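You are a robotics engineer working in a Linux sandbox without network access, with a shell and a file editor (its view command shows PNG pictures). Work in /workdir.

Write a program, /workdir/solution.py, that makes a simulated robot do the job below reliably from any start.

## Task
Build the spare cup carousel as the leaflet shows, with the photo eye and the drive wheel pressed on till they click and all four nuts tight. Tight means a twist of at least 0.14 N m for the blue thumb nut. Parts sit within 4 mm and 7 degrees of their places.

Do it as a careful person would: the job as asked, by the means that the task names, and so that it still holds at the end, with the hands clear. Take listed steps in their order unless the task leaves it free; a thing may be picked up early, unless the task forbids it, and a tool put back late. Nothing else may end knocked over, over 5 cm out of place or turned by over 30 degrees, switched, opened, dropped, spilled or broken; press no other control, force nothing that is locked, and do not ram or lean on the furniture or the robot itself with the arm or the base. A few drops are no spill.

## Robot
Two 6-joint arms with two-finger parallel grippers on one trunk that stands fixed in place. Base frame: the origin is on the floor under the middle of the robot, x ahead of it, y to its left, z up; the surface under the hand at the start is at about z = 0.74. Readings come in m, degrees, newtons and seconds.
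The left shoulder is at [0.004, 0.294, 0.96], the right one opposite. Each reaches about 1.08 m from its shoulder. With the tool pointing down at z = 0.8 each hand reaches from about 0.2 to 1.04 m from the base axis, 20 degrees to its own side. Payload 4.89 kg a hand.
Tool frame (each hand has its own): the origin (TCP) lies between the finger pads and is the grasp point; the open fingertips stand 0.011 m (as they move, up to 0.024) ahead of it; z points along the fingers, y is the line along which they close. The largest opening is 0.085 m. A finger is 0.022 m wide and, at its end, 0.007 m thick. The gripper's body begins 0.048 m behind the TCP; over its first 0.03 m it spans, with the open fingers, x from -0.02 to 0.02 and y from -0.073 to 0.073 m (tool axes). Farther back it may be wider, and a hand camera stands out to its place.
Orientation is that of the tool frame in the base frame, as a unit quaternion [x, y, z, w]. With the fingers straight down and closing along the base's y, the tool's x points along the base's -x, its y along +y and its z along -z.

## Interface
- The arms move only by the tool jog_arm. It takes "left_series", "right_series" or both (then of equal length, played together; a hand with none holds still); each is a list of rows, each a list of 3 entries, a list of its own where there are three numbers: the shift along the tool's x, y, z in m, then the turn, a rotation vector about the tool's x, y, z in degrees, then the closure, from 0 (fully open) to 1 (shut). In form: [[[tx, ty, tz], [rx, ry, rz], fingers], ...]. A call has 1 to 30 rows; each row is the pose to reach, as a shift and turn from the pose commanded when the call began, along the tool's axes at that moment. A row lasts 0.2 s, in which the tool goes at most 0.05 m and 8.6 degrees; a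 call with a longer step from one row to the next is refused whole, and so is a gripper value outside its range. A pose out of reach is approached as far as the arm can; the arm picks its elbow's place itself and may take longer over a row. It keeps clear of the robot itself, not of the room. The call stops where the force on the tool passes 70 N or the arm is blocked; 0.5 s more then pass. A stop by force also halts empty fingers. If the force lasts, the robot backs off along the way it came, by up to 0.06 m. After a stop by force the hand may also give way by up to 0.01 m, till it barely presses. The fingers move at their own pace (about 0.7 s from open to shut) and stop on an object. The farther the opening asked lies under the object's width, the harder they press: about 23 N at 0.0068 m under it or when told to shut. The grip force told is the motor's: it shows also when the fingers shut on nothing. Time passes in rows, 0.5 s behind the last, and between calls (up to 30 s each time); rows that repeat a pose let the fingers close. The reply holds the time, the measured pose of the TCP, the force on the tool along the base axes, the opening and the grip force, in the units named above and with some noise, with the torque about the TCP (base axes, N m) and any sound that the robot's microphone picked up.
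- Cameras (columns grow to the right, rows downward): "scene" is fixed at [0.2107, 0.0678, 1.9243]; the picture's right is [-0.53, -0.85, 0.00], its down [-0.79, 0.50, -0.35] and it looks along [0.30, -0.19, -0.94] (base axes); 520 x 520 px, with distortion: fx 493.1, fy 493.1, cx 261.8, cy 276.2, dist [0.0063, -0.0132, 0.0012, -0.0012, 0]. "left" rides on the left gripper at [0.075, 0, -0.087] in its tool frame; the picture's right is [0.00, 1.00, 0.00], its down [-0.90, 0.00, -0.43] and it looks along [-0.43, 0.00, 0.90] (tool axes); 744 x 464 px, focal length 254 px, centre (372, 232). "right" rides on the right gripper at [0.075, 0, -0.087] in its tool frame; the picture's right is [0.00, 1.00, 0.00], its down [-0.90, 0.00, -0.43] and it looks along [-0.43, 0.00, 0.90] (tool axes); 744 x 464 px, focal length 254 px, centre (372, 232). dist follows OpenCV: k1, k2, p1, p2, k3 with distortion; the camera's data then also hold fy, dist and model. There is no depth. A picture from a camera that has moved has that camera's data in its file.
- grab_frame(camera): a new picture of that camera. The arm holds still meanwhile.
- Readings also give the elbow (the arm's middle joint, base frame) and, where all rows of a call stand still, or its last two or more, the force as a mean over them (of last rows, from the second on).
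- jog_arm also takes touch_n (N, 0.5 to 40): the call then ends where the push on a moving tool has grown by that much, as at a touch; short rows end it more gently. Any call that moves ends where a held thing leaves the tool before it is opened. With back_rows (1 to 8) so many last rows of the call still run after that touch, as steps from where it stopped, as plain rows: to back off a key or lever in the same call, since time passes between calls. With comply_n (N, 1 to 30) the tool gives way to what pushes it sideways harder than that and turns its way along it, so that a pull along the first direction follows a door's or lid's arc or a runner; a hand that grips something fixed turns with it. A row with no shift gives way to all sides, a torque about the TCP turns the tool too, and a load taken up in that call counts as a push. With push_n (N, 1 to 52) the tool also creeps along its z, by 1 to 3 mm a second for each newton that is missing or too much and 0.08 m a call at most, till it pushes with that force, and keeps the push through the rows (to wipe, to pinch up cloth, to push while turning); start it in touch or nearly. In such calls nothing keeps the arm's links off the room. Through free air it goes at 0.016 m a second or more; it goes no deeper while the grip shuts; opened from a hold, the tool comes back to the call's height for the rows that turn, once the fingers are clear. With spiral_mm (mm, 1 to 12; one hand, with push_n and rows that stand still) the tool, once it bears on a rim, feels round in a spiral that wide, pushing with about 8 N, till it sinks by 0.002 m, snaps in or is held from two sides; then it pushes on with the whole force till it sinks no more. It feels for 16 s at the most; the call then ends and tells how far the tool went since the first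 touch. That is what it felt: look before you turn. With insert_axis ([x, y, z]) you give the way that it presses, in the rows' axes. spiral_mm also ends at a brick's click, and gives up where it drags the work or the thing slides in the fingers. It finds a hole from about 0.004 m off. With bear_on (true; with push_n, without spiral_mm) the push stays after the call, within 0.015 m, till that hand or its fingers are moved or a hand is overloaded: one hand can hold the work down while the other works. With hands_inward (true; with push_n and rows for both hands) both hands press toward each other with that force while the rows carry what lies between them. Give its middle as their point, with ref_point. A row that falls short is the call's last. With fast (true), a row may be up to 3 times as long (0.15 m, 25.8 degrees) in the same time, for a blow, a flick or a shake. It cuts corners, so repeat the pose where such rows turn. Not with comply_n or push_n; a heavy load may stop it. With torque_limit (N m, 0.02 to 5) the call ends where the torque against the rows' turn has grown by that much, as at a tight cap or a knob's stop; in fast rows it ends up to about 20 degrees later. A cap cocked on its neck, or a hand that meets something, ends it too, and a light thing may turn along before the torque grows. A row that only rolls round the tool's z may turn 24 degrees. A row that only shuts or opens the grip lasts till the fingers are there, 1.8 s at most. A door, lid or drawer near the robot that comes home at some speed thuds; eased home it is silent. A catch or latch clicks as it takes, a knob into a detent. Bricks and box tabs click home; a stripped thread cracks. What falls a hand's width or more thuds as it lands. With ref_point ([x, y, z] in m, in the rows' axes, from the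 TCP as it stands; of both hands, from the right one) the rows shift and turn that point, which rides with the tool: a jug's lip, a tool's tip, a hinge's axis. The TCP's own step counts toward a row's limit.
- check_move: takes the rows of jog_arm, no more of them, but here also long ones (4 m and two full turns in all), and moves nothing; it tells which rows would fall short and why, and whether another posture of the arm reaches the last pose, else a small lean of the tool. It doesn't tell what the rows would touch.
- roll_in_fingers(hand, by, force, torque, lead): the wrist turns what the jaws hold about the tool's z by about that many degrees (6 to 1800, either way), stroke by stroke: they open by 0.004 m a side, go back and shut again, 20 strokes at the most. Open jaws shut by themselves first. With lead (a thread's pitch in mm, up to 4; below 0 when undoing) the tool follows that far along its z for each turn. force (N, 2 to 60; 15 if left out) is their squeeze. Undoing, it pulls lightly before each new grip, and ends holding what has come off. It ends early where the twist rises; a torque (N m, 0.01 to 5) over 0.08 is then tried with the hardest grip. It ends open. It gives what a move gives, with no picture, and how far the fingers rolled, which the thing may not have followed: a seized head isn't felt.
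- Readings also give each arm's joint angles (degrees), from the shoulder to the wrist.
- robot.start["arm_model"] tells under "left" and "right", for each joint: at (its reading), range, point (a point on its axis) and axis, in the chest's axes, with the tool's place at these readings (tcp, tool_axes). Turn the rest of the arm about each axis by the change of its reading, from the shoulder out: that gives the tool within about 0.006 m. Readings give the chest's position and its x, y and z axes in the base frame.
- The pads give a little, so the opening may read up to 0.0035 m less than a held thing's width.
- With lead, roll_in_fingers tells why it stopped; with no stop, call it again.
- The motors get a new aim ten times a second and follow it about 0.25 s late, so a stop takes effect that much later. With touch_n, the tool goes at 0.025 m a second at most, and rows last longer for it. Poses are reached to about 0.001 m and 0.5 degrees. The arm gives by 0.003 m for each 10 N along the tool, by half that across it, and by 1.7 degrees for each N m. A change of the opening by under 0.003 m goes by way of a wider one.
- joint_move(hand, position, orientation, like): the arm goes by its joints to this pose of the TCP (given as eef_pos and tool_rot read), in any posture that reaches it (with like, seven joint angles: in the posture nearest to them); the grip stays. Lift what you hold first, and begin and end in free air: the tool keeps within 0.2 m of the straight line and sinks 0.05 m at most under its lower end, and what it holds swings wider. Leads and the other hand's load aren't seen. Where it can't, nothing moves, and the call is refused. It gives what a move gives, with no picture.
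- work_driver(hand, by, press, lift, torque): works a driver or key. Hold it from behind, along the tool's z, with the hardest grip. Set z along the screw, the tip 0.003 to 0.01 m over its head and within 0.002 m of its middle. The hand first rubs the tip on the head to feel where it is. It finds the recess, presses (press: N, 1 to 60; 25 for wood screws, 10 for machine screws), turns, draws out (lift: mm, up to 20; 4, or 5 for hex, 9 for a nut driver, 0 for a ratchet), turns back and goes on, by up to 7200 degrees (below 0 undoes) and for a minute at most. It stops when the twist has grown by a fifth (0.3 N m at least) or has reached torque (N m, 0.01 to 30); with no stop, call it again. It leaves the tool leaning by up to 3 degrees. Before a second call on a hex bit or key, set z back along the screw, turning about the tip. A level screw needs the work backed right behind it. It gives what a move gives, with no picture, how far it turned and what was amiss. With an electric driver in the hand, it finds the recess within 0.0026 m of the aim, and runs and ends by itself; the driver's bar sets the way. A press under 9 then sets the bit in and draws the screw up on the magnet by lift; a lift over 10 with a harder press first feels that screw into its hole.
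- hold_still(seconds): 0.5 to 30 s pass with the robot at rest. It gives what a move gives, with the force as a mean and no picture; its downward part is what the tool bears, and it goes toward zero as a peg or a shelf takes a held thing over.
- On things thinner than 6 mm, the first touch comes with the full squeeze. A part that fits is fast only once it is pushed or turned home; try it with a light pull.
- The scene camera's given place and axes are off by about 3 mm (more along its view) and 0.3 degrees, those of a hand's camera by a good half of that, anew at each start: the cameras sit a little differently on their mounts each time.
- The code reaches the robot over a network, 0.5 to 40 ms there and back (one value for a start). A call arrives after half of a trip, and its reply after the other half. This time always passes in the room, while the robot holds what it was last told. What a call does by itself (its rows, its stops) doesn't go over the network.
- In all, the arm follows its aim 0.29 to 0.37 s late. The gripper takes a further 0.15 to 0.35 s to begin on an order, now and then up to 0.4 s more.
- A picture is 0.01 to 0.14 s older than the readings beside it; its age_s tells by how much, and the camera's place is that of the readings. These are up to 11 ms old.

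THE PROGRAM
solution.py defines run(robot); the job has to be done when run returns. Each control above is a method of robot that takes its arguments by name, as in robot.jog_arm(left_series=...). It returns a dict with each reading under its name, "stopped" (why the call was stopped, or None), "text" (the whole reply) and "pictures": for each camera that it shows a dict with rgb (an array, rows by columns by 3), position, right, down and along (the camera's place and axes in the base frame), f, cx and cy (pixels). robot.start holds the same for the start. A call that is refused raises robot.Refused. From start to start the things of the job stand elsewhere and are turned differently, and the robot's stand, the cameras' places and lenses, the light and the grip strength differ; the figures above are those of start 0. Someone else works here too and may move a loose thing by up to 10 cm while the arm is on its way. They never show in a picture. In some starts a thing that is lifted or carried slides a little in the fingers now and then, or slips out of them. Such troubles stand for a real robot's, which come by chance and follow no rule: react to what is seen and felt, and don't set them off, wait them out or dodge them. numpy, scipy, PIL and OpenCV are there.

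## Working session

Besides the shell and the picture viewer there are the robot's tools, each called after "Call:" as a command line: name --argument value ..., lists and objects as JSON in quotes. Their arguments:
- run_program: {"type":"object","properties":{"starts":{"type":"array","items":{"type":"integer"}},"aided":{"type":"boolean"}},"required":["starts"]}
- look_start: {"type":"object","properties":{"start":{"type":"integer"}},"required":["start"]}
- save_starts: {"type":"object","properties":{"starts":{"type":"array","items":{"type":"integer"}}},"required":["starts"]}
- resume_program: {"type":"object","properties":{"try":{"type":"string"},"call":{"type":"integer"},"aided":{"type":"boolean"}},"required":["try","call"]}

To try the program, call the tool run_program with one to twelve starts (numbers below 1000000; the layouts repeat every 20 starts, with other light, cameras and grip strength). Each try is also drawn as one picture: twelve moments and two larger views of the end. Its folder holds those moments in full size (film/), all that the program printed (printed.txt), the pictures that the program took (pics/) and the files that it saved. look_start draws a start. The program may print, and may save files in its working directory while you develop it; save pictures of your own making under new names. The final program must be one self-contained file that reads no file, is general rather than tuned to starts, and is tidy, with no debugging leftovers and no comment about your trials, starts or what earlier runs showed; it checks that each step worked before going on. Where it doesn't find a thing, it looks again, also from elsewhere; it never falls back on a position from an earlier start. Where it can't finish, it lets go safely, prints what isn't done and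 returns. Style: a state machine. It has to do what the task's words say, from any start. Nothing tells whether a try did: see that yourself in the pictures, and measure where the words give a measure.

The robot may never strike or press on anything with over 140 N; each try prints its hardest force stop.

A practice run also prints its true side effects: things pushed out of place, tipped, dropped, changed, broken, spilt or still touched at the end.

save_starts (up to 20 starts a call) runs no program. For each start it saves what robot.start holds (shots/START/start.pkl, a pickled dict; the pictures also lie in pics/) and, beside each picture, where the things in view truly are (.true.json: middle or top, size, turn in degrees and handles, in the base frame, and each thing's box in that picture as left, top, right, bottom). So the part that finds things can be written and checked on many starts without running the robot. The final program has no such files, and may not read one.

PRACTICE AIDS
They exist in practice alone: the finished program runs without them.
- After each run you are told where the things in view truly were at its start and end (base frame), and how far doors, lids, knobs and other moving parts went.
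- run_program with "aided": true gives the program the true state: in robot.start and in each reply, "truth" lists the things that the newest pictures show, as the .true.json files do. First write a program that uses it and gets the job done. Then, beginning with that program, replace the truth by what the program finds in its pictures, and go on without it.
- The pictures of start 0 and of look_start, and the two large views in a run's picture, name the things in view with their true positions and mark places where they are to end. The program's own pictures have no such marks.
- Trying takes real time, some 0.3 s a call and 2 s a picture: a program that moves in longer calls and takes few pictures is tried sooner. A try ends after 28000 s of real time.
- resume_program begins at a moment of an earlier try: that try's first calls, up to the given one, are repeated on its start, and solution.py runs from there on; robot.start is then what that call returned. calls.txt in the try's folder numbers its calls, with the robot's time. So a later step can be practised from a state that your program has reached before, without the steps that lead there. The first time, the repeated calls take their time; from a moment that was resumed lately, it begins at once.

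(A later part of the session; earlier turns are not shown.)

View /workdir/view/a.png

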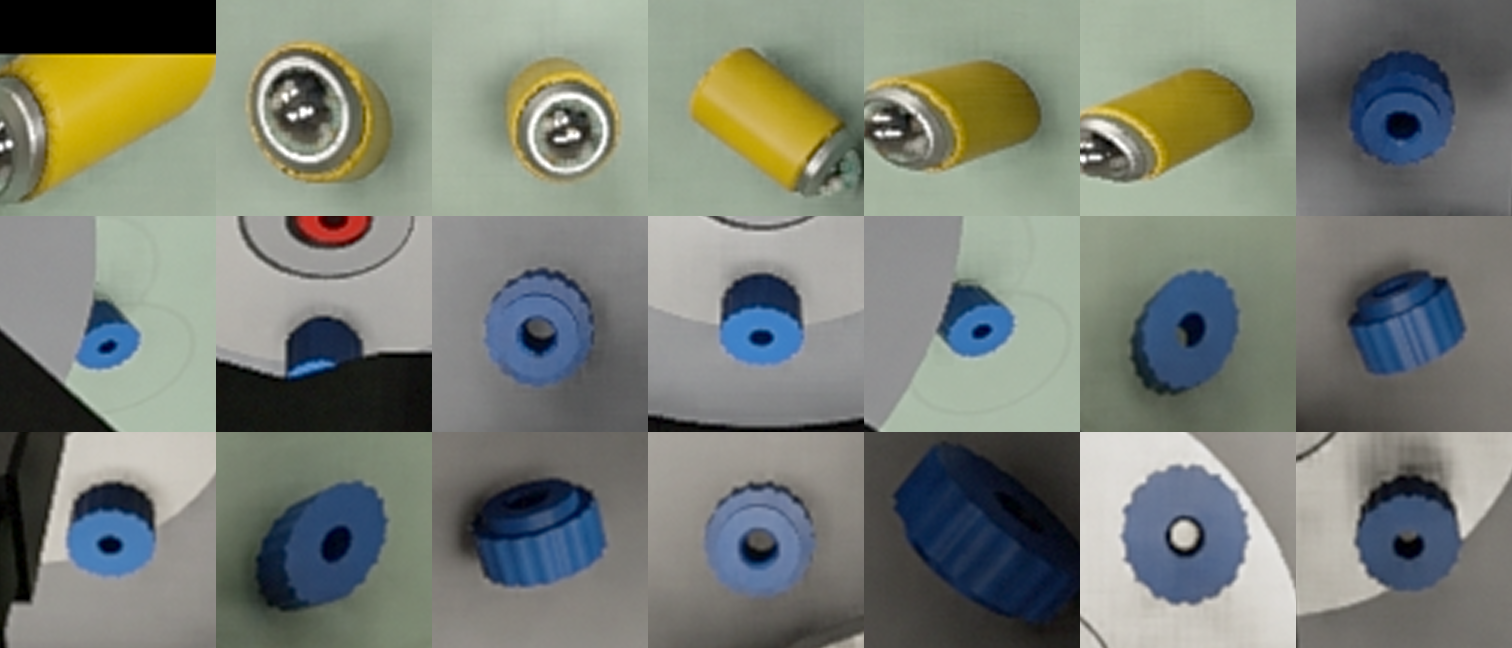

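```bash
cd /workdir && wc -l src/*.py && cat src/a_head.py src/b_view.py
```

```text
  161 src/a_head.py
  238 src/b_view.py
   50 src/c_base.py
  207 src/d_parts.py
  246 src/e_find.py
  109 src/f_bench.py
  222 src/g_arm.py
   51 src/h_plan.py
  336 src/j_job.py
    5 src/z_run.py
 1625 total
"""Builds the spare cup carousel in the order of its leaflet.

Lengths are in metres and angles in degrees.  Places are in the robot's base frame.
"""
from collections import namedtuple
from dataclasses import dataclass, field
from functools import partial

import cv2
import numpy as np
from scipy.ndimage import gaussian_filter1d, map_coordinates
from scipy.optimize import least_squares
from scipy.spatial.transform import Rotation

HANDS = ("right", "left")
UP = np.array([0.0, 0.0, 1.0])

# Heights above the floor.
BENCH_Z = 0.740
PLATE_Z = 0.750
FRAME_Z = 0.760
SEAT_Z = 0.752
SOCKET_Z = 0.766
SHOULDER_Z = 0.7775
SPINDLE_Z = 0.794
PIN_Z = 0.8025
DECK_FOOT_Z = 0.778
RACK_Z = 0.745
RACK_WALL_Z = 0.762

# The base plate; offsets are in its own axes, from the spindle.
PLATE_R = 0.150
SOCKET_CIRCLE = 0.115
SOCKET_R = 0.0164
FRAME_AT = np.array([0.0, -0.0658])
FRAME_HALF = (0.0217, 0.0337)
BENCH_SPAN = ((-0.21, 0.45), (-0.60, 0.60))

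# The parts; heights are from a part's foot.
MOTOR_HALF = (0.030, 0.018)
MOTOR_H = 0.020
SHAFT_AT = -0.013
SHAFT_H = 0.034
WHEEL_FOOT_H = 0.024
DECK_R = 0.136
DECK_H = 0.017
BOSS_R = 0.0218
BOSS_H = 0.029
BORE_R = 0.011
STUD_CIRCLE = 0.046
STUD_H = 0.0365
STUD_R = 0.003
RAIL_R = (0.1213, 0.1328)
RAIL_H = 0.0355
POST_H = 0.0365
POST_HALF_T = 0.0015
RING_R = (0.0223, 0.059)
RING_H = 0.012
NUT_COLLAR = (0.0075, 0.004)
PANE_R = 0.126
PANE_HALF_T = 0.002
PANE_HALF_ARC = 28.4
PANE_H = 0.160
LEAFLET_HALF_W = 0.212
LEAFLET_LENGTH = 0.302
LEAFLET_LEAN = 30.0


class Failure(Exception):
    """A step did not work."""


# ---------------------------------------------------------------- geometry

def turn(axis, angle):
    return Rotation.from_euler(axis, angle, degrees=True).as_matrix()


def heading(angle):
    """Level unit vector(s) at the given angle(s) from x."""
    a = np.radians(angle)
    return np.stack([np.cos(a), np.sin(a), np.zeros_like(a)], -1)


def bearing_of(vector):
    return float(np.degrees(np.arctan2(vector[1], vector[0])))


def wrap(angle, period=360.0):
    return (angle + period / 2) % period - period / 2


def at_height(point, z):
    return np.array([point[0], point[1], z])


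def apart(a, b):
    """Distance of two points as seen from above."""
    return float(np.hypot(a[0] - b[0], a[1] - b[1]))


def unit(vector):
    return vector / np.maximum(np.linalg.norm(vector, axis=-1, keepdims=True), 1e-12)


@dataclass
class Pose:
    """A place and an orientation; a part's pose has its origin in the middle of its foot."""
    p: np.ndarray
    R: np.ndarray = field(default_factory=lambda: np.eye(3))

    @staticmethod
    def flat(point, yaw=0.0):
        return Pose(np.array(point, float), turn("z", yaw))

    def __matmul__(self, other):
        if isinstance(other, Pose):
            return Pose(self.p + self.R @ other.p, self.R @ other.R)
        return self.p + np.asarray(other, float) @ self.R.T

    def inverse(self):
        return Pose(-self.R.T @ self.p, self.R.T)

    def shifted(self, shift):
        return Pose(self.p + shift, self.R)

    def raised(self, height):
        return self.shifted(UP * height)

    @property
    def yaw(self):
        return bearing_of(self.R[:, 0])

    @property
    def lean(self):
        return float(np.degrees(np.arccos(np.clip(self.R[2, 2], -1, 1))))


def angle_between(a, b):
    return float(np.degrees(Rotation.from_matrix(a.R.T @ b.R).magnitude()))


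def tool_pose(point, yaw=0.0, tilt=0.0):
    """The tool pointing down, its fingers leaning by tilt towards the heading yaw."""
    return Pose(np.array(point, float), turn("z", yaw) @ turn("y", 180.0 - tilt))


def tool_yaw(pose):
    return wrap(bearing_of(pose.R[:, 1]) - 90.0)


def tool_tilt(pose):
    ahead = pose.R[:, 2] @ heading(tool_yaw(pose))
    return float(np.degrees(np.arctan2(ahead, -pose.R[2, 2])))


def tip_reach(opening):
    """How far the fingertips stand ahead of the TCP."""
    return float(np.interp(opening, [0, 0.021, 0.0426, 0.0595, 0.085],
                           [0.0238, 0.0242, 0.0224, 0.0191, 0.011]))


# ---------------------------------------------------------------- pictures

BENCH_COLOUR = np.array([144.0, 160.0, 140.0])
CHANNELS = {"grey": (1 / 3, 1 / 3, 1 / 3), "yellow": (1, 0, -1), "blue": (-1, 0, 1), "navy": (-1, 0, 0.4),
            "red": (1, -1, 0), "teal": (-1, 1, 0), "pale": (1.2, -1, 0.8),
            "dark": (-1 / 3, -1 / 3, -1 / 3)}

# Points of an outline with their tangents and outward normals.  The channel falls across the
# outline where sign is 1, rises where it is -1, and may do either where it is 0.
Edge = namedtuple("Edge", "points tangents normals channel sign")


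def box_corners(x, y, z):
    return np.array([[a, b, c] for a in x for b in y for c in z], float)


class View:
    """A hand camera's picture, with the error of the camera's mount taken out."""

    def __init__(self, picture, tool, opening, mount):
        self.raw = picture["rgb"]
        self.rgb = self.raw.astype(np.float32)
        self.given = Pose(np.array(picture["position"], float),
                          np.array([picture["right"], picture["down"], picture["along"]], float).T)
        self.given_f = picture["f"]
        self.centre = np.array([picture["cx"], picture["cy"]]) - 0.5
        self.tool = tool
        self.opening = opening
        self.channels = {}
        self.set_mount(mount)
        self.free = self.clear_of_fingers()

    def set_mount(self, mount):
        self.camera = self.given @ Pose(mount[:3], Rotation.from_rotvec(mount[3:6]).as_matrix())
        self.f = self.given_f * (1 + mount[6])

    def project(self, points):
        local = (np.asarray(points) - self.camera.p) @ self.camera.R
        return self.centre + self.f * local[..., :2] / np.maximum(local[..., 2:], 1e-3)

    def ground(self, pixels, z):
        """The points at height z that the pixels show."""
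        xy = (np.asarray(pixels, float) - self.centre) / self.f
        rays = np.concatenate([xy, np.ones_like(xy[..., :1])], -1) @ self.camera.R.T
        return self.camera.p + rays * (z - self.camera.p[2]) / np.minimum(rays[..., 2:], -1e-3)

    def pixel_size(self, point):
        return float((point - self.camera.p) @ self.camera.R[:, 2] / self.f)

    def hull_mask(self, *outlines):
        """The picture's pixels that lie within the hull of one of the groups of pixels."""
        mask = np.zeros(self.raw.shape[:2], np.uint8)
        for pixels in outlines:
            corners = np.round(np.clip(pixels, -4000, 4000)).astype(np.int32)
            cv2.fillConvexPoly(mask, cv2.convexHull(corners), 1)
        return mask > 0

    def clear_of_fingers(self):
        half, tip = self.opening / 2, tip_reach(self.opening)
        rows, columns = self.raw.shape[:2]
        outlines = [np.array([[0, 0.85], [1, 0.85], [0, 1], [1, 1]]) * [columns, rows]]
        for side in (-1, 1):
            pad = box_corners((-0.011, 0.0105), (side * (half + 0.0003), side * (half + 0.007)),
                              (tip - 0.038, tip))
            back = box_corners((0.009,), (side * (half + 0.013),), (tip - 0.038, tip - 0.012))
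            knuckle = box_corners((0.0, 0.0135), (side * (half + 0.002), side * (half + 0.021)),
                                  (tip - 0.055, tip - 0.038))
            pad, back, knuckle = (self.project(self.tool @ box) for box in (pad, back, knuckle))
            inner = knuckle[np.argmin(side * knuckle[:, 0]), 0]
            outer = columns / 2 + side * (0.47 * columns + 1500 * half)
            outlines += [np.vstack([pad, back]),
                         np.vstack([knuckle, [[inner, rows], [outer, rows], [outer, 0.89 * rows]]])]
        return cv2.dilate(self.hull_mask(*outlines).astype(np.uint8), np.ones((5, 5))) == 0

    def balance(self, gains):
        self.gains = gains
        self.rgb = self.raw.astype(np.float32) * gains.astype(np.float32)
        self.channels = {}

    def channel(self, name):
        if name not in self.channels:
            self.channels[name] = self.rgb @ np.array(CHANNELS[name], np.float32)
        return self.channels[name]

    def lookup(self, image, points):
        """The image's values at the points, and which of the points are in plain view."""
        pixels = np.round(np.clip(self.project(points), -1, 5000)).astype(int)
        rows, columns = self.free.shape
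        u, v = np.clip(pixels[..., 0], 0, columns - 1), np.clip(pixels[..., 1], 0, rows - 1)
        return image[v, u], self.free[v, u] & (u == pixels[..., 0]) & (v == pixels[..., 1])

    def from_above(self, image, xs, ys, z):
        """The image laid out on a level grid, and where the grid is in plain view."""
        grid = np.stack(np.broadcast_arrays(xs[:, None], ys[None, :], z), -1)
        pixels = np.clip(self.project(grid), -9, 5000).astype(np.float32)
        laid = cv2.remap(image, pixels, None, cv2.INTER_LINEAR)
        return laid, cv2.remap(self.free.astype(np.uint8), pixels, None, cv2.INTER_NEAREST) > 0

    def across(self, edge):
        """The pixels of an outline, and the directions in the picture that lead out across it."""
        pixels = self.project(edge.points)
        along = unit(self.project(edge.points + 1e-4 * edge.tangents) - pixels)
        normals = along[:, ::-1] * [1, -1]
        outward = self.project(edge.points + 1e-4 * edge.normals) - pixels
        return pixels, normals * np.where((normals * outward).sum(1) < 0, -1, 1)[:, None]

    def sample(self, channel, pixels):
        return map_coordinates(self.channel(channel), [pixels[..., 1], pixels[..., 0]], order=1, mode="nearest")

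    def support(self, outline, pose):
        """How many points of an outline lie on an edge in the picture, less those that don't."""
        total = 0.0
        for edge in outline_at(outline, pose, self.camera.p):
            pixels, normals = self.across(edge)
            fall = self.sample(edge.channel, pixels - normals) - self.sample(edge.channel, pixels + normals)
            fall = fall * edge.sign if edge.sign else np.abs(fall)
            total += (np.tanh(fall / 15) - 0.25) @ self.lookup(self.free, edge.points)[1]
        return total

    def likeliest(self, outline, poses):
        return max(poses, key=lambda pose: self.support(outline, pose))

    def trace(self, edge, reach, least):
        """Looks across an expected outline for the real one: found, visible, pixels, normals."""
        pixels, normals = self.across(edge)
        steps = np.arange(-reach - 1, reach + 1.01, 0.25)
        values = self.sample(edge.channel, pixels[:, None] + steps[None, :, None] * normals[:, None])
        fall = gaussian_filter1d(values[:, :-4] - values[:, 4:], 1.5, axis=1)
        fall = fall * edge.sign if edge.sign else np.abs(fall)
        peak = fall[:, 1:-1].argmax(1) + 1
        before, top, after = (fall[np.arange(len(peak)), peak + k] for k in (-1, 0, 1))
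        fine = np.clip(0.5 * (before - after) / np.minimum(before - 2 * top + after, -1e-6), -1, 1)
        offsets = steps[2:-2][peak] + 0.25 * fine
        visible = self.lookup(self.free, edge.points)[1]
        found = visible & (top > least) & (top >= before) & (top >= after)
        return found, visible, pixels + offsets[:, None] * normals, normals


def arc(centre, radius, count, channel, sign, start=0.0, end=360.0):
    """A level circle, or a piece of it, as an outline."""
    angles = start + (np.arange(count) + 0.5) * (end - start) / count
    return Edge(np.asarray(centre, float) + radius * heading(angles), heading(angles + 90),
                heading(angles), channel, sign)


def segment(a, b, normal, count, channel, sign):
    a, b = np.array(a, float), np.array(b, float)
    shares = (np.arange(count)[:, None] + 1.0) / (count + 1)
    return Edge(a + shares * (b - a), np.tile(unit(b - a), (count, 1)),
                np.tile(np.asarray(normal, float), (count, 1)), channel, sign)


def only(edge, keep):
    return Edge(edge.points[keep], edge.tangents[keep], edge.normals[keep], edge.channel, edge.sign)


def facing(edge, eye):
    """How far the eye stands outside the wall under each point of an outline."""
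    return ((eye - edge.points) * edge.normals).sum(1)


def placed(edge, pose):
    return Edge(pose @ edge.points, edge.tangents @ pose.R.T, edge.normals @ pose.R.T,
                edge.channel, edge.sign)


def outline_at(outline, pose, eye):
    """The outline of something that has this pose within a larger thing."""
    return [placed(edge, pose) for edge in outline(pose.inverse() @ eye)]


def cylinder_outline(eye, radius, low, high, channel, count=48):
    """The silhouette of an upright cylinder round the z axis."""
    edges = []
    for z, cap_seen in ((low, eye[2] < low), (high, eye[2] > high)):
        rim = arc([0, 0, z], radius, count, channel, 1)
        edges.append(only(rim, (facing(rim, eye) > 0) != cap_seen))
    distance = np.hypot(eye[0], eye[1])
    if distance > 1.5 * radius:
        for side in (-1, 1):
            out = heading(bearing_of(eye) + side * np.degrees(np.arccos(radius / distance)))
            edges.append(segment(radius * out + UP * low, radius * out + UP * high, out,
                                 max(3, int((high - low) / 0.002)), channel, 1))
    return edges


Fit = namedtuple("Fit", "values share")


def fit_outline(views, outline, pose_of, start, spread, reaches=(4, 2.5, 1.5), least=8, adjust=None):
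    """Moves a model till its outline lies on the edges in the pictures.

    outline(eye) gives the model's edges as seen from a point in the model's own frame, and
    pose_of(values) the model's pose.  spread tells how far each value may be from its start.
    adjust(values) may change the views.  The result tells what share of the outline fits.
    """
    start, spread = np.array(start, float), np.array(spread, float)
    values, share = start, 0.0
    for reach in reaches:
        pose, marks, expected = pose_of(values), [], 0
        for view in views:
            parts = []
            for edge in outline(pose.inverse() @ view.camera.p):
                if len(edge.points):
                    found, visible, pixels, normals = view.trace(placed(edge, pose), reach, least)
                    parts.append((edge.points[found], pixels[found], normals[found]))
                    expected += visible.sum()
            marks.append([np.concatenate(column) for column in zip(*parts)])
        if sum(len(points) for points, _, _ in marks) < 8:
            return Fit(values, 0.0)

        def misses(scaled):
            trial = start + scaled * spread
            if adjust:
                adjust(trial)
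            moved = pose_of(trial)
            return np.concatenate([((view.project(moved @ points) - pixels) * normals).sum(1)
                                   for view, (points, pixels, normals) in zip(views, marks)])

        def costs(scaled, width=0.2 + 0.15 * reach):
            errors = misses(scaled) / width
            return np.concatenate([width * np.sign(errors) * np.sqrt(np.log1p(errors ** 2)), 0.4 * scaled])

        scaled = least_squares(costs, (values - start) / spread, max_nfev=30, ftol=1e-5).x
        share = float((np.abs(misses(scaled)) < 0.9).sum() / max(expected, 1))
        values = start + scaled * spread
    return Fit(values, share)


def fit_flat(views, outline, guess, turnable=False, **options):
    """The pose of a thing that stands level at a known height, and the share that fits."""
    def pose_of(values):
        return Pose.flat(guess.p + [values[0], values[1], 0], guess.yaw + values[2] * turnable)

    fit = fit_outline(views, outline, pose_of, [0, 0, 0], [0.02, 0.02, 20], **options)
    return pose_of(fit.values), fit.share
```

```bash
cd /workdir && cat src/c_base.py src/d_parts.py
```

```text
# ---------------------------------------------------------------- the base plate

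SOCKETS = SOCKET_CIRCLE * heading(np.arange(6) * 60.0)


def base_outline(eye):
    """The base's own frame has its origin on the floor under the spindle."""
    edges = [arc(socket + UP * SOCKET_Z, SOCKET_R, 28, "grey", 1) for socket in SOCKETS]
    rim = arc(UP * PLATE_Z, PLATE_R, 90, "grey", -1)
    return edges + [only(rim, facing(rim, eye) < -0.01)]


def spot_base(views):
    """Looks for the six bright sockets on a dark plate; gives the best pose and its score."""
    step = 0.002
    xs, ys = np.arange(0.15, 1.15, step), np.arange(-0.6, 0.7, step)
    radii = np.hypot(*np.mgrid[-13:14, -13:14]) * step
    ring = (np.abs(radii - 0.0142) < 0.002).astype(np.float32)
    around = ((radii < 0.009) | ((radii > 0.020) & (radii < 0.025))).astype(np.float32)
    evidence = np.zeros((len(xs), len(ys)), np.float32)
    for view in views:
        grey, seen = view.from_above(view.channel("grey"), xs, ys, SOCKET_Z)
        bright, dark = (cv2.filter2D(grey, -1, kernel / kernel.sum()) for kernel in (ring, around))
        whole = cv2.erode(seen.astype(np.uint8), np.ones((15, 15))) > 0
        evidence = np.maximum(evidence, np.clip((bright - dark) / (bright + 20), 0, 0.35) * whole)
    evidence = cv2.dilate(evidence, np.ones((2, 2)))
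    best = (None, 0.0)
    for yaw in np.arange(-20.0, 20.1, 1.0):
        shifts = np.round(SOCKETS @ turn("z", yaw).T / step).astype(int)
        score = sum(np.roll(evidence, (-i, -j), (0, 1)) for i, j, _ in shifts) / (6 * 0.35)
        i, j = np.unravel_index(score.argmax(), score.shape)
        if score[i, j] > best[1]:
            best = (Pose.flat([xs[i], ys[j], 0.0], yaw), float(score[i, j]))
    return best


def fit_mount(views, base):
    """Fits a hand camera's mount and the base's pose to pictures taken from several sides."""
    def pose_of(values):
        return Pose.flat(base.p + values[:3], base.yaw + values[3])

    def adjust(values):
        for view in views:
            view.set_mount(values[4:])

    spread = [0.02, 0.02, 0.0005, 5] + [0.004] * 3 + [0.006] * 3 + [0.002]
    fit = fit_outline(views, base_outline, pose_of, np.zeros(11), spread, (7, 4, 2.5, 1.5, 1.5), 15, adjust)
    return fit.values[4:], pose_of(fit.values), fit.share


# ---------------------------------------------------------------- the parts

STUDS = STUD_CIRCLE * heading(45.0 + np.arange(4) * 90.0)


def roller_outline(eye):
    collar = arc([0, 0, 0.0286], 0.0104, 36, "yellow", -1)
    foot, shoulder, *sides = cylinder_outline(eye, 0.012, 0.0005, 0.027, "yellow")
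    if np.hypot(eye[0], eye[1]) < 0.2 * eye[2]:
        return [foot, shoulder, collar]
    return [foot, only(collar, facing(collar, eye) > 0)] + sides


def bearing_outline(eye):
    return [arc([0, 0, 0.014], 0.0197, 48, "blue", 1), arc([0, 0, 0.014], 0.0137, 36, "blue", -1)]


def eye_outline(eye):
    return cylinder_outline(eye, 0.0092, 0.0005, 0.013, "red") + [arc([0, 0, 0.0135], 0.004, 16, "red", -1)]


def wheel_outline(eye):
    return cylinder_outline(eye, 0.0198, 0.001, 0.013, "red") + [arc([0, 0, 0.014], 0.0152, 40, "red", -1)]


def nut_outline(eye):
    return cylinder_outline(eye, 0.0103, NUT_COLLAR[1], 0.014, "navy") + [arc([0, 0, 0.014], 0.0033, 10, "blue", -1)]


def motor_outline(eye):
    """The motor's x runs along its length, from the shaft to the label."""
    corners = np.array([[1, -1, 0], [1, 1, 0], [-1, 1, 0], [-1, -1, 0]]) * (*MOTOR_HALF, 0)
    edges = []
    for k in range(4):
        a, b, out = corners[k], corners[(k + 1) % 4], heading(90.0 * k)
        seen = (eye - a) @ out > 0
        z = UP * (0.0005 if seen else MOTOR_H - 0.0005)
        for channel, sign in (("grey", 0), ("teal", 1)):
            edges.append(segment(a + z, b + z, out, 10 + 6 * (k % 2), channel, sign))
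    return edges


def deck_circles(eye):
    """The edges of the deck that tell where its middle is.  Its x points to the middle of its rail."""
    rim = arc(UP * DECK_H, DECK_R - 0.0004, 40, "grey", 0, 95, 265)
    rail = arc(UP * DECK_H, RAIL_R[0], 50, "grey", 1, -86, 86)
    boss = arc(UP * BOSS_H, BOSS_R, 30, "grey", 1)
    return [only(rim, facing(rim, eye) < -0.01), only(rail, facing(rail, eye) < -0.01),
            only(boss, facing(boss, eye) < 0), arc(UP * BOSS_H, BORE_R, 20, "grey", -1)]


def stud_outline(eye):
    top = STUD_H - DECK_H - RING_H
    return cylinder_outline(eye, STUD_R, 0.0, top - 0.0007, "dark", 14) + [arc(UP * top, 0.0023, 12, "grey", 1)]


def deck_marks(eye, nuts=0):
    """The edges that tell how the deck is turned: the rail's posts, the studs and the nuts on them."""
    edges = []
    for k, stud in enumerate(STUDS):
        edges += outline_at(nut_outline if k < nuts else stud_outline, Pose(stud + UP * (DECK_H + RING_H)), eye)
    for angle in (-90.0, -30.0, 30.0, 90.0):
        for side in (-1, 1):
            out = heading(angle + side * 90.0)
            inner, outer = (r * heading(angle) + POST_HALF_T * out for r in RAIL_R)
            if angle * side < 90:
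                edges.append(segment(inner + UP * POST_H, outer + UP * POST_H, out, 5, "grey", 1))
                continue
            seen = (eye - inner) @ out > 0
            corner = outer if seen == ((eye - inner) @ heading(angle) < 0) else inner
            level = UP * (DECK_H if seen else POST_H)
            edges += [segment(inner + level, outer + level, out, 8, "dark", 1),
                      segment(corner + UP * DECK_H, corner + UP * POST_H, out, 8, "dark", 1)]
    return edges


def deck_outline(eye, nuts=0):
    return deck_circles(eye) + deck_marks(eye, nuts)


def ring_outline(eye):
    outer = arc(UP * RING_H, RING_R[1], 60, "pale", 1)
    inner = arc(UP * RING_H, RING_R[0], 36, "pale", -1)
    holes = [arc(stud + UP * RING_H, 0.0035, 12, "grey", -1) for stud in STUDS]
    return [only(outer, facing(outer, eye) < 0), only(inner, facing(inner, eye) > 0)] + holes


def pane_top(eye):
    """A pane's origin is under its middle, and its x points out of its convex side."""
    return [arc([-PANE_R, 0, PANE_H], PANE_R + side * PANE_HALF_T, 36, "pale", side,
                1 - PANE_HALF_ARC, PANE_HALF_ARC - 1) for side in (-1, 1)]


def pane_ends(eye):
    """An end shows as a pale upright strip, or else as the end of the pale top."""
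    edges = []
    for end in (-1, 1):
        radial, out = heading(end * PANE_HALF_ARC), heading(end * (PANE_HALF_ARC + 90))
        middle = PANE_R * (radial - heading(0.0))
        inner, outer = middle - PANE_HALF_T * radial, middle + PANE_HALF_T * radial
        if (eye - middle) @ out > 0:
            edges += [segment(corner + UP * 0.02, corner + UP * PANE_H, corner - middle, 16, "pale", 1)
                      for corner in (inner, outer)]
        else:
            corner = outer if (eye - middle) @ radial > 0 else inner
            edges += [segment(inner + UP * PANE_H, outer + UP * PANE_H, out, 6, "pale", 1),
                      segment(corner + UP * 0.02, corner + UP * PANE_H, out, 12, "grey", 0)]
    return edges


def pane_outline(eye):
    return pane_top(eye) + pane_ends(eye)


def columns(points, radius, top):
    """Upright cylinders as rows of x, y, z of the top, radius."""
    points = np.atleast_2d(points)
    return np.column_stack([points[:, :2], np.full(len(points), top), np.full(len(points), radius)])


def moved(shape, pose):
    return np.column_stack([pose @ shape[:, :3], shape[:, 3:]])


def round_shape(radius, top):
    return columns(np.zeros(3), radius, top)


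PANE_LINE = PANE_R * (heading(np.linspace(-1, 1, 21) * (PANE_HALF_ARC - 0.8)) - heading(0.0))


@dataclass(eq=False)
class Kind:
    """A sort of part.

    gap is how high over its foot the fingertips end when they hold it, and period the turn after
    which it looks the same (0 if it is round).  It is held at hold_at, with one of the tool's yaws.
    """
    name: str
    count: int
    outline: callable
    shape: np.ndarray
    width: float
    gap: float
    colour: str = None
    period: float = 0.0
    yaws: tuple = (0.0,)
    hold_at: tuple = (0.0, 0.0)

    @property
    def height(self):
        return float(self.shape[:, 2].max())

    @property
    def radius(self):
        return float((np.hypot(self.shape[:, 0], self.shape[:, 1]) + self.shape[:, 3]).max())

    @property
    def hover(self):
        """How far above its grip the hand looks at the part."""
        return self.height - self.gap + (0.02 if self.colour or self is PANE else 0.045)

    def grip(self, yaw, tilt):
        """The pose of the tool that holds the part, in the part's frame."""
        inset = 0.015 if self is PANE else 0.005
        lean = np.radians(abs(tilt))
        height = self.gap + inset * np.cos(lean) + 0.011 * np.sin(lean)
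        pad = tool_pose(at_height(self.hold_at, height), yaw, tilt)
        return pad.shifted((inset - tip_reach(self.width)) * pad.R[:, 2])

    def turns(self, pose):
        """The poses in which the part looks the same as in this one."""
        return [Pose(pose.p, pose.R @ turn("z", yaw)) for yaw in np.arange(0.0, 360.0, self.period or 15.0)]


ROLLER = Kind("ball roller", 6, roller_outline, round_shape(0.012, 0.040), 0.024, 0.018, "yellow")
BEARING = Kind("bearing", 1, bearing_outline, round_shape(0.0235, 0.014), 0.047, 0.0025, "blue")
EYE = Kind("photo eye", 1, eye_outline, round_shape(0.0093, 0.0135), 0.0185, 0.0025, "red")
WHEEL = Kind("drive wheel", 1, wheel_outline, round_shape(0.020, 0.014), 0.040, 0.0025, "red")
NUT = Kind("thumb nut", 4, nut_outline, round_shape(0.0108, 0.014), 0.021, 0.003, "blue")
MOTOR = Kind("gear motor", 1, motor_outline, np.vstack([
    columns(box_corners((-0.012, 0, 0.012), (0,), (0,)), 0.018, MOTOR_H),
    columns(box_corners((-0.025, 0.025), (-0.013, 0.013), (0,)), 0.006, MOTOR_H),
    columns([SHAFT_AT, 0, 0], 0.003, SHAFT_H)]), 0.036, 0.0115, "teal", 360.0, (0.0, 180.0))
DECK = Kind("deck", 1, deck_outline, np.vstack([
    round_shape(DECK_R, DECK_H), round_shape(BOSS_R, BOSS_H), columns(STUDS, 0.003, STUD_H),
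    columns(PANE_R * heading(np.linspace(-90, 90, 46)), 0.007, RAIL_H)]),
    0.044, DECK_H + 0.002, period=360.0, yaws=(90.0, -90.0))
RING = Kind("hub ring", 1, ring_outline, round_shape(RING_R[1], RING_H), 0.039, 0.003,
            period=90.0, yaws=(90.0, -90.0), hold_at=(0.0392, 0.0))
PANE = Kind("drum pane", 3, pane_outline, columns(PANE_LINE, 0.0035, PANE_H), 0.004, PANE_H - 0.034,
            period=360.0, yaws=(90.0, -90.0))
SMALL_KINDS = (ROLLER, BEARING, EYE, MOTOR, WHEEL, NUT)


@dataclass(eq=False)
class Thing:
    """A part where it was last seen, and how large a pixel was there."""
    kind: Kind
    pose: Pose
    blur: float = 0.0
    share: float = 0.0

    def columns(self):
        return moved(self.kind.shape, self.pose)
```

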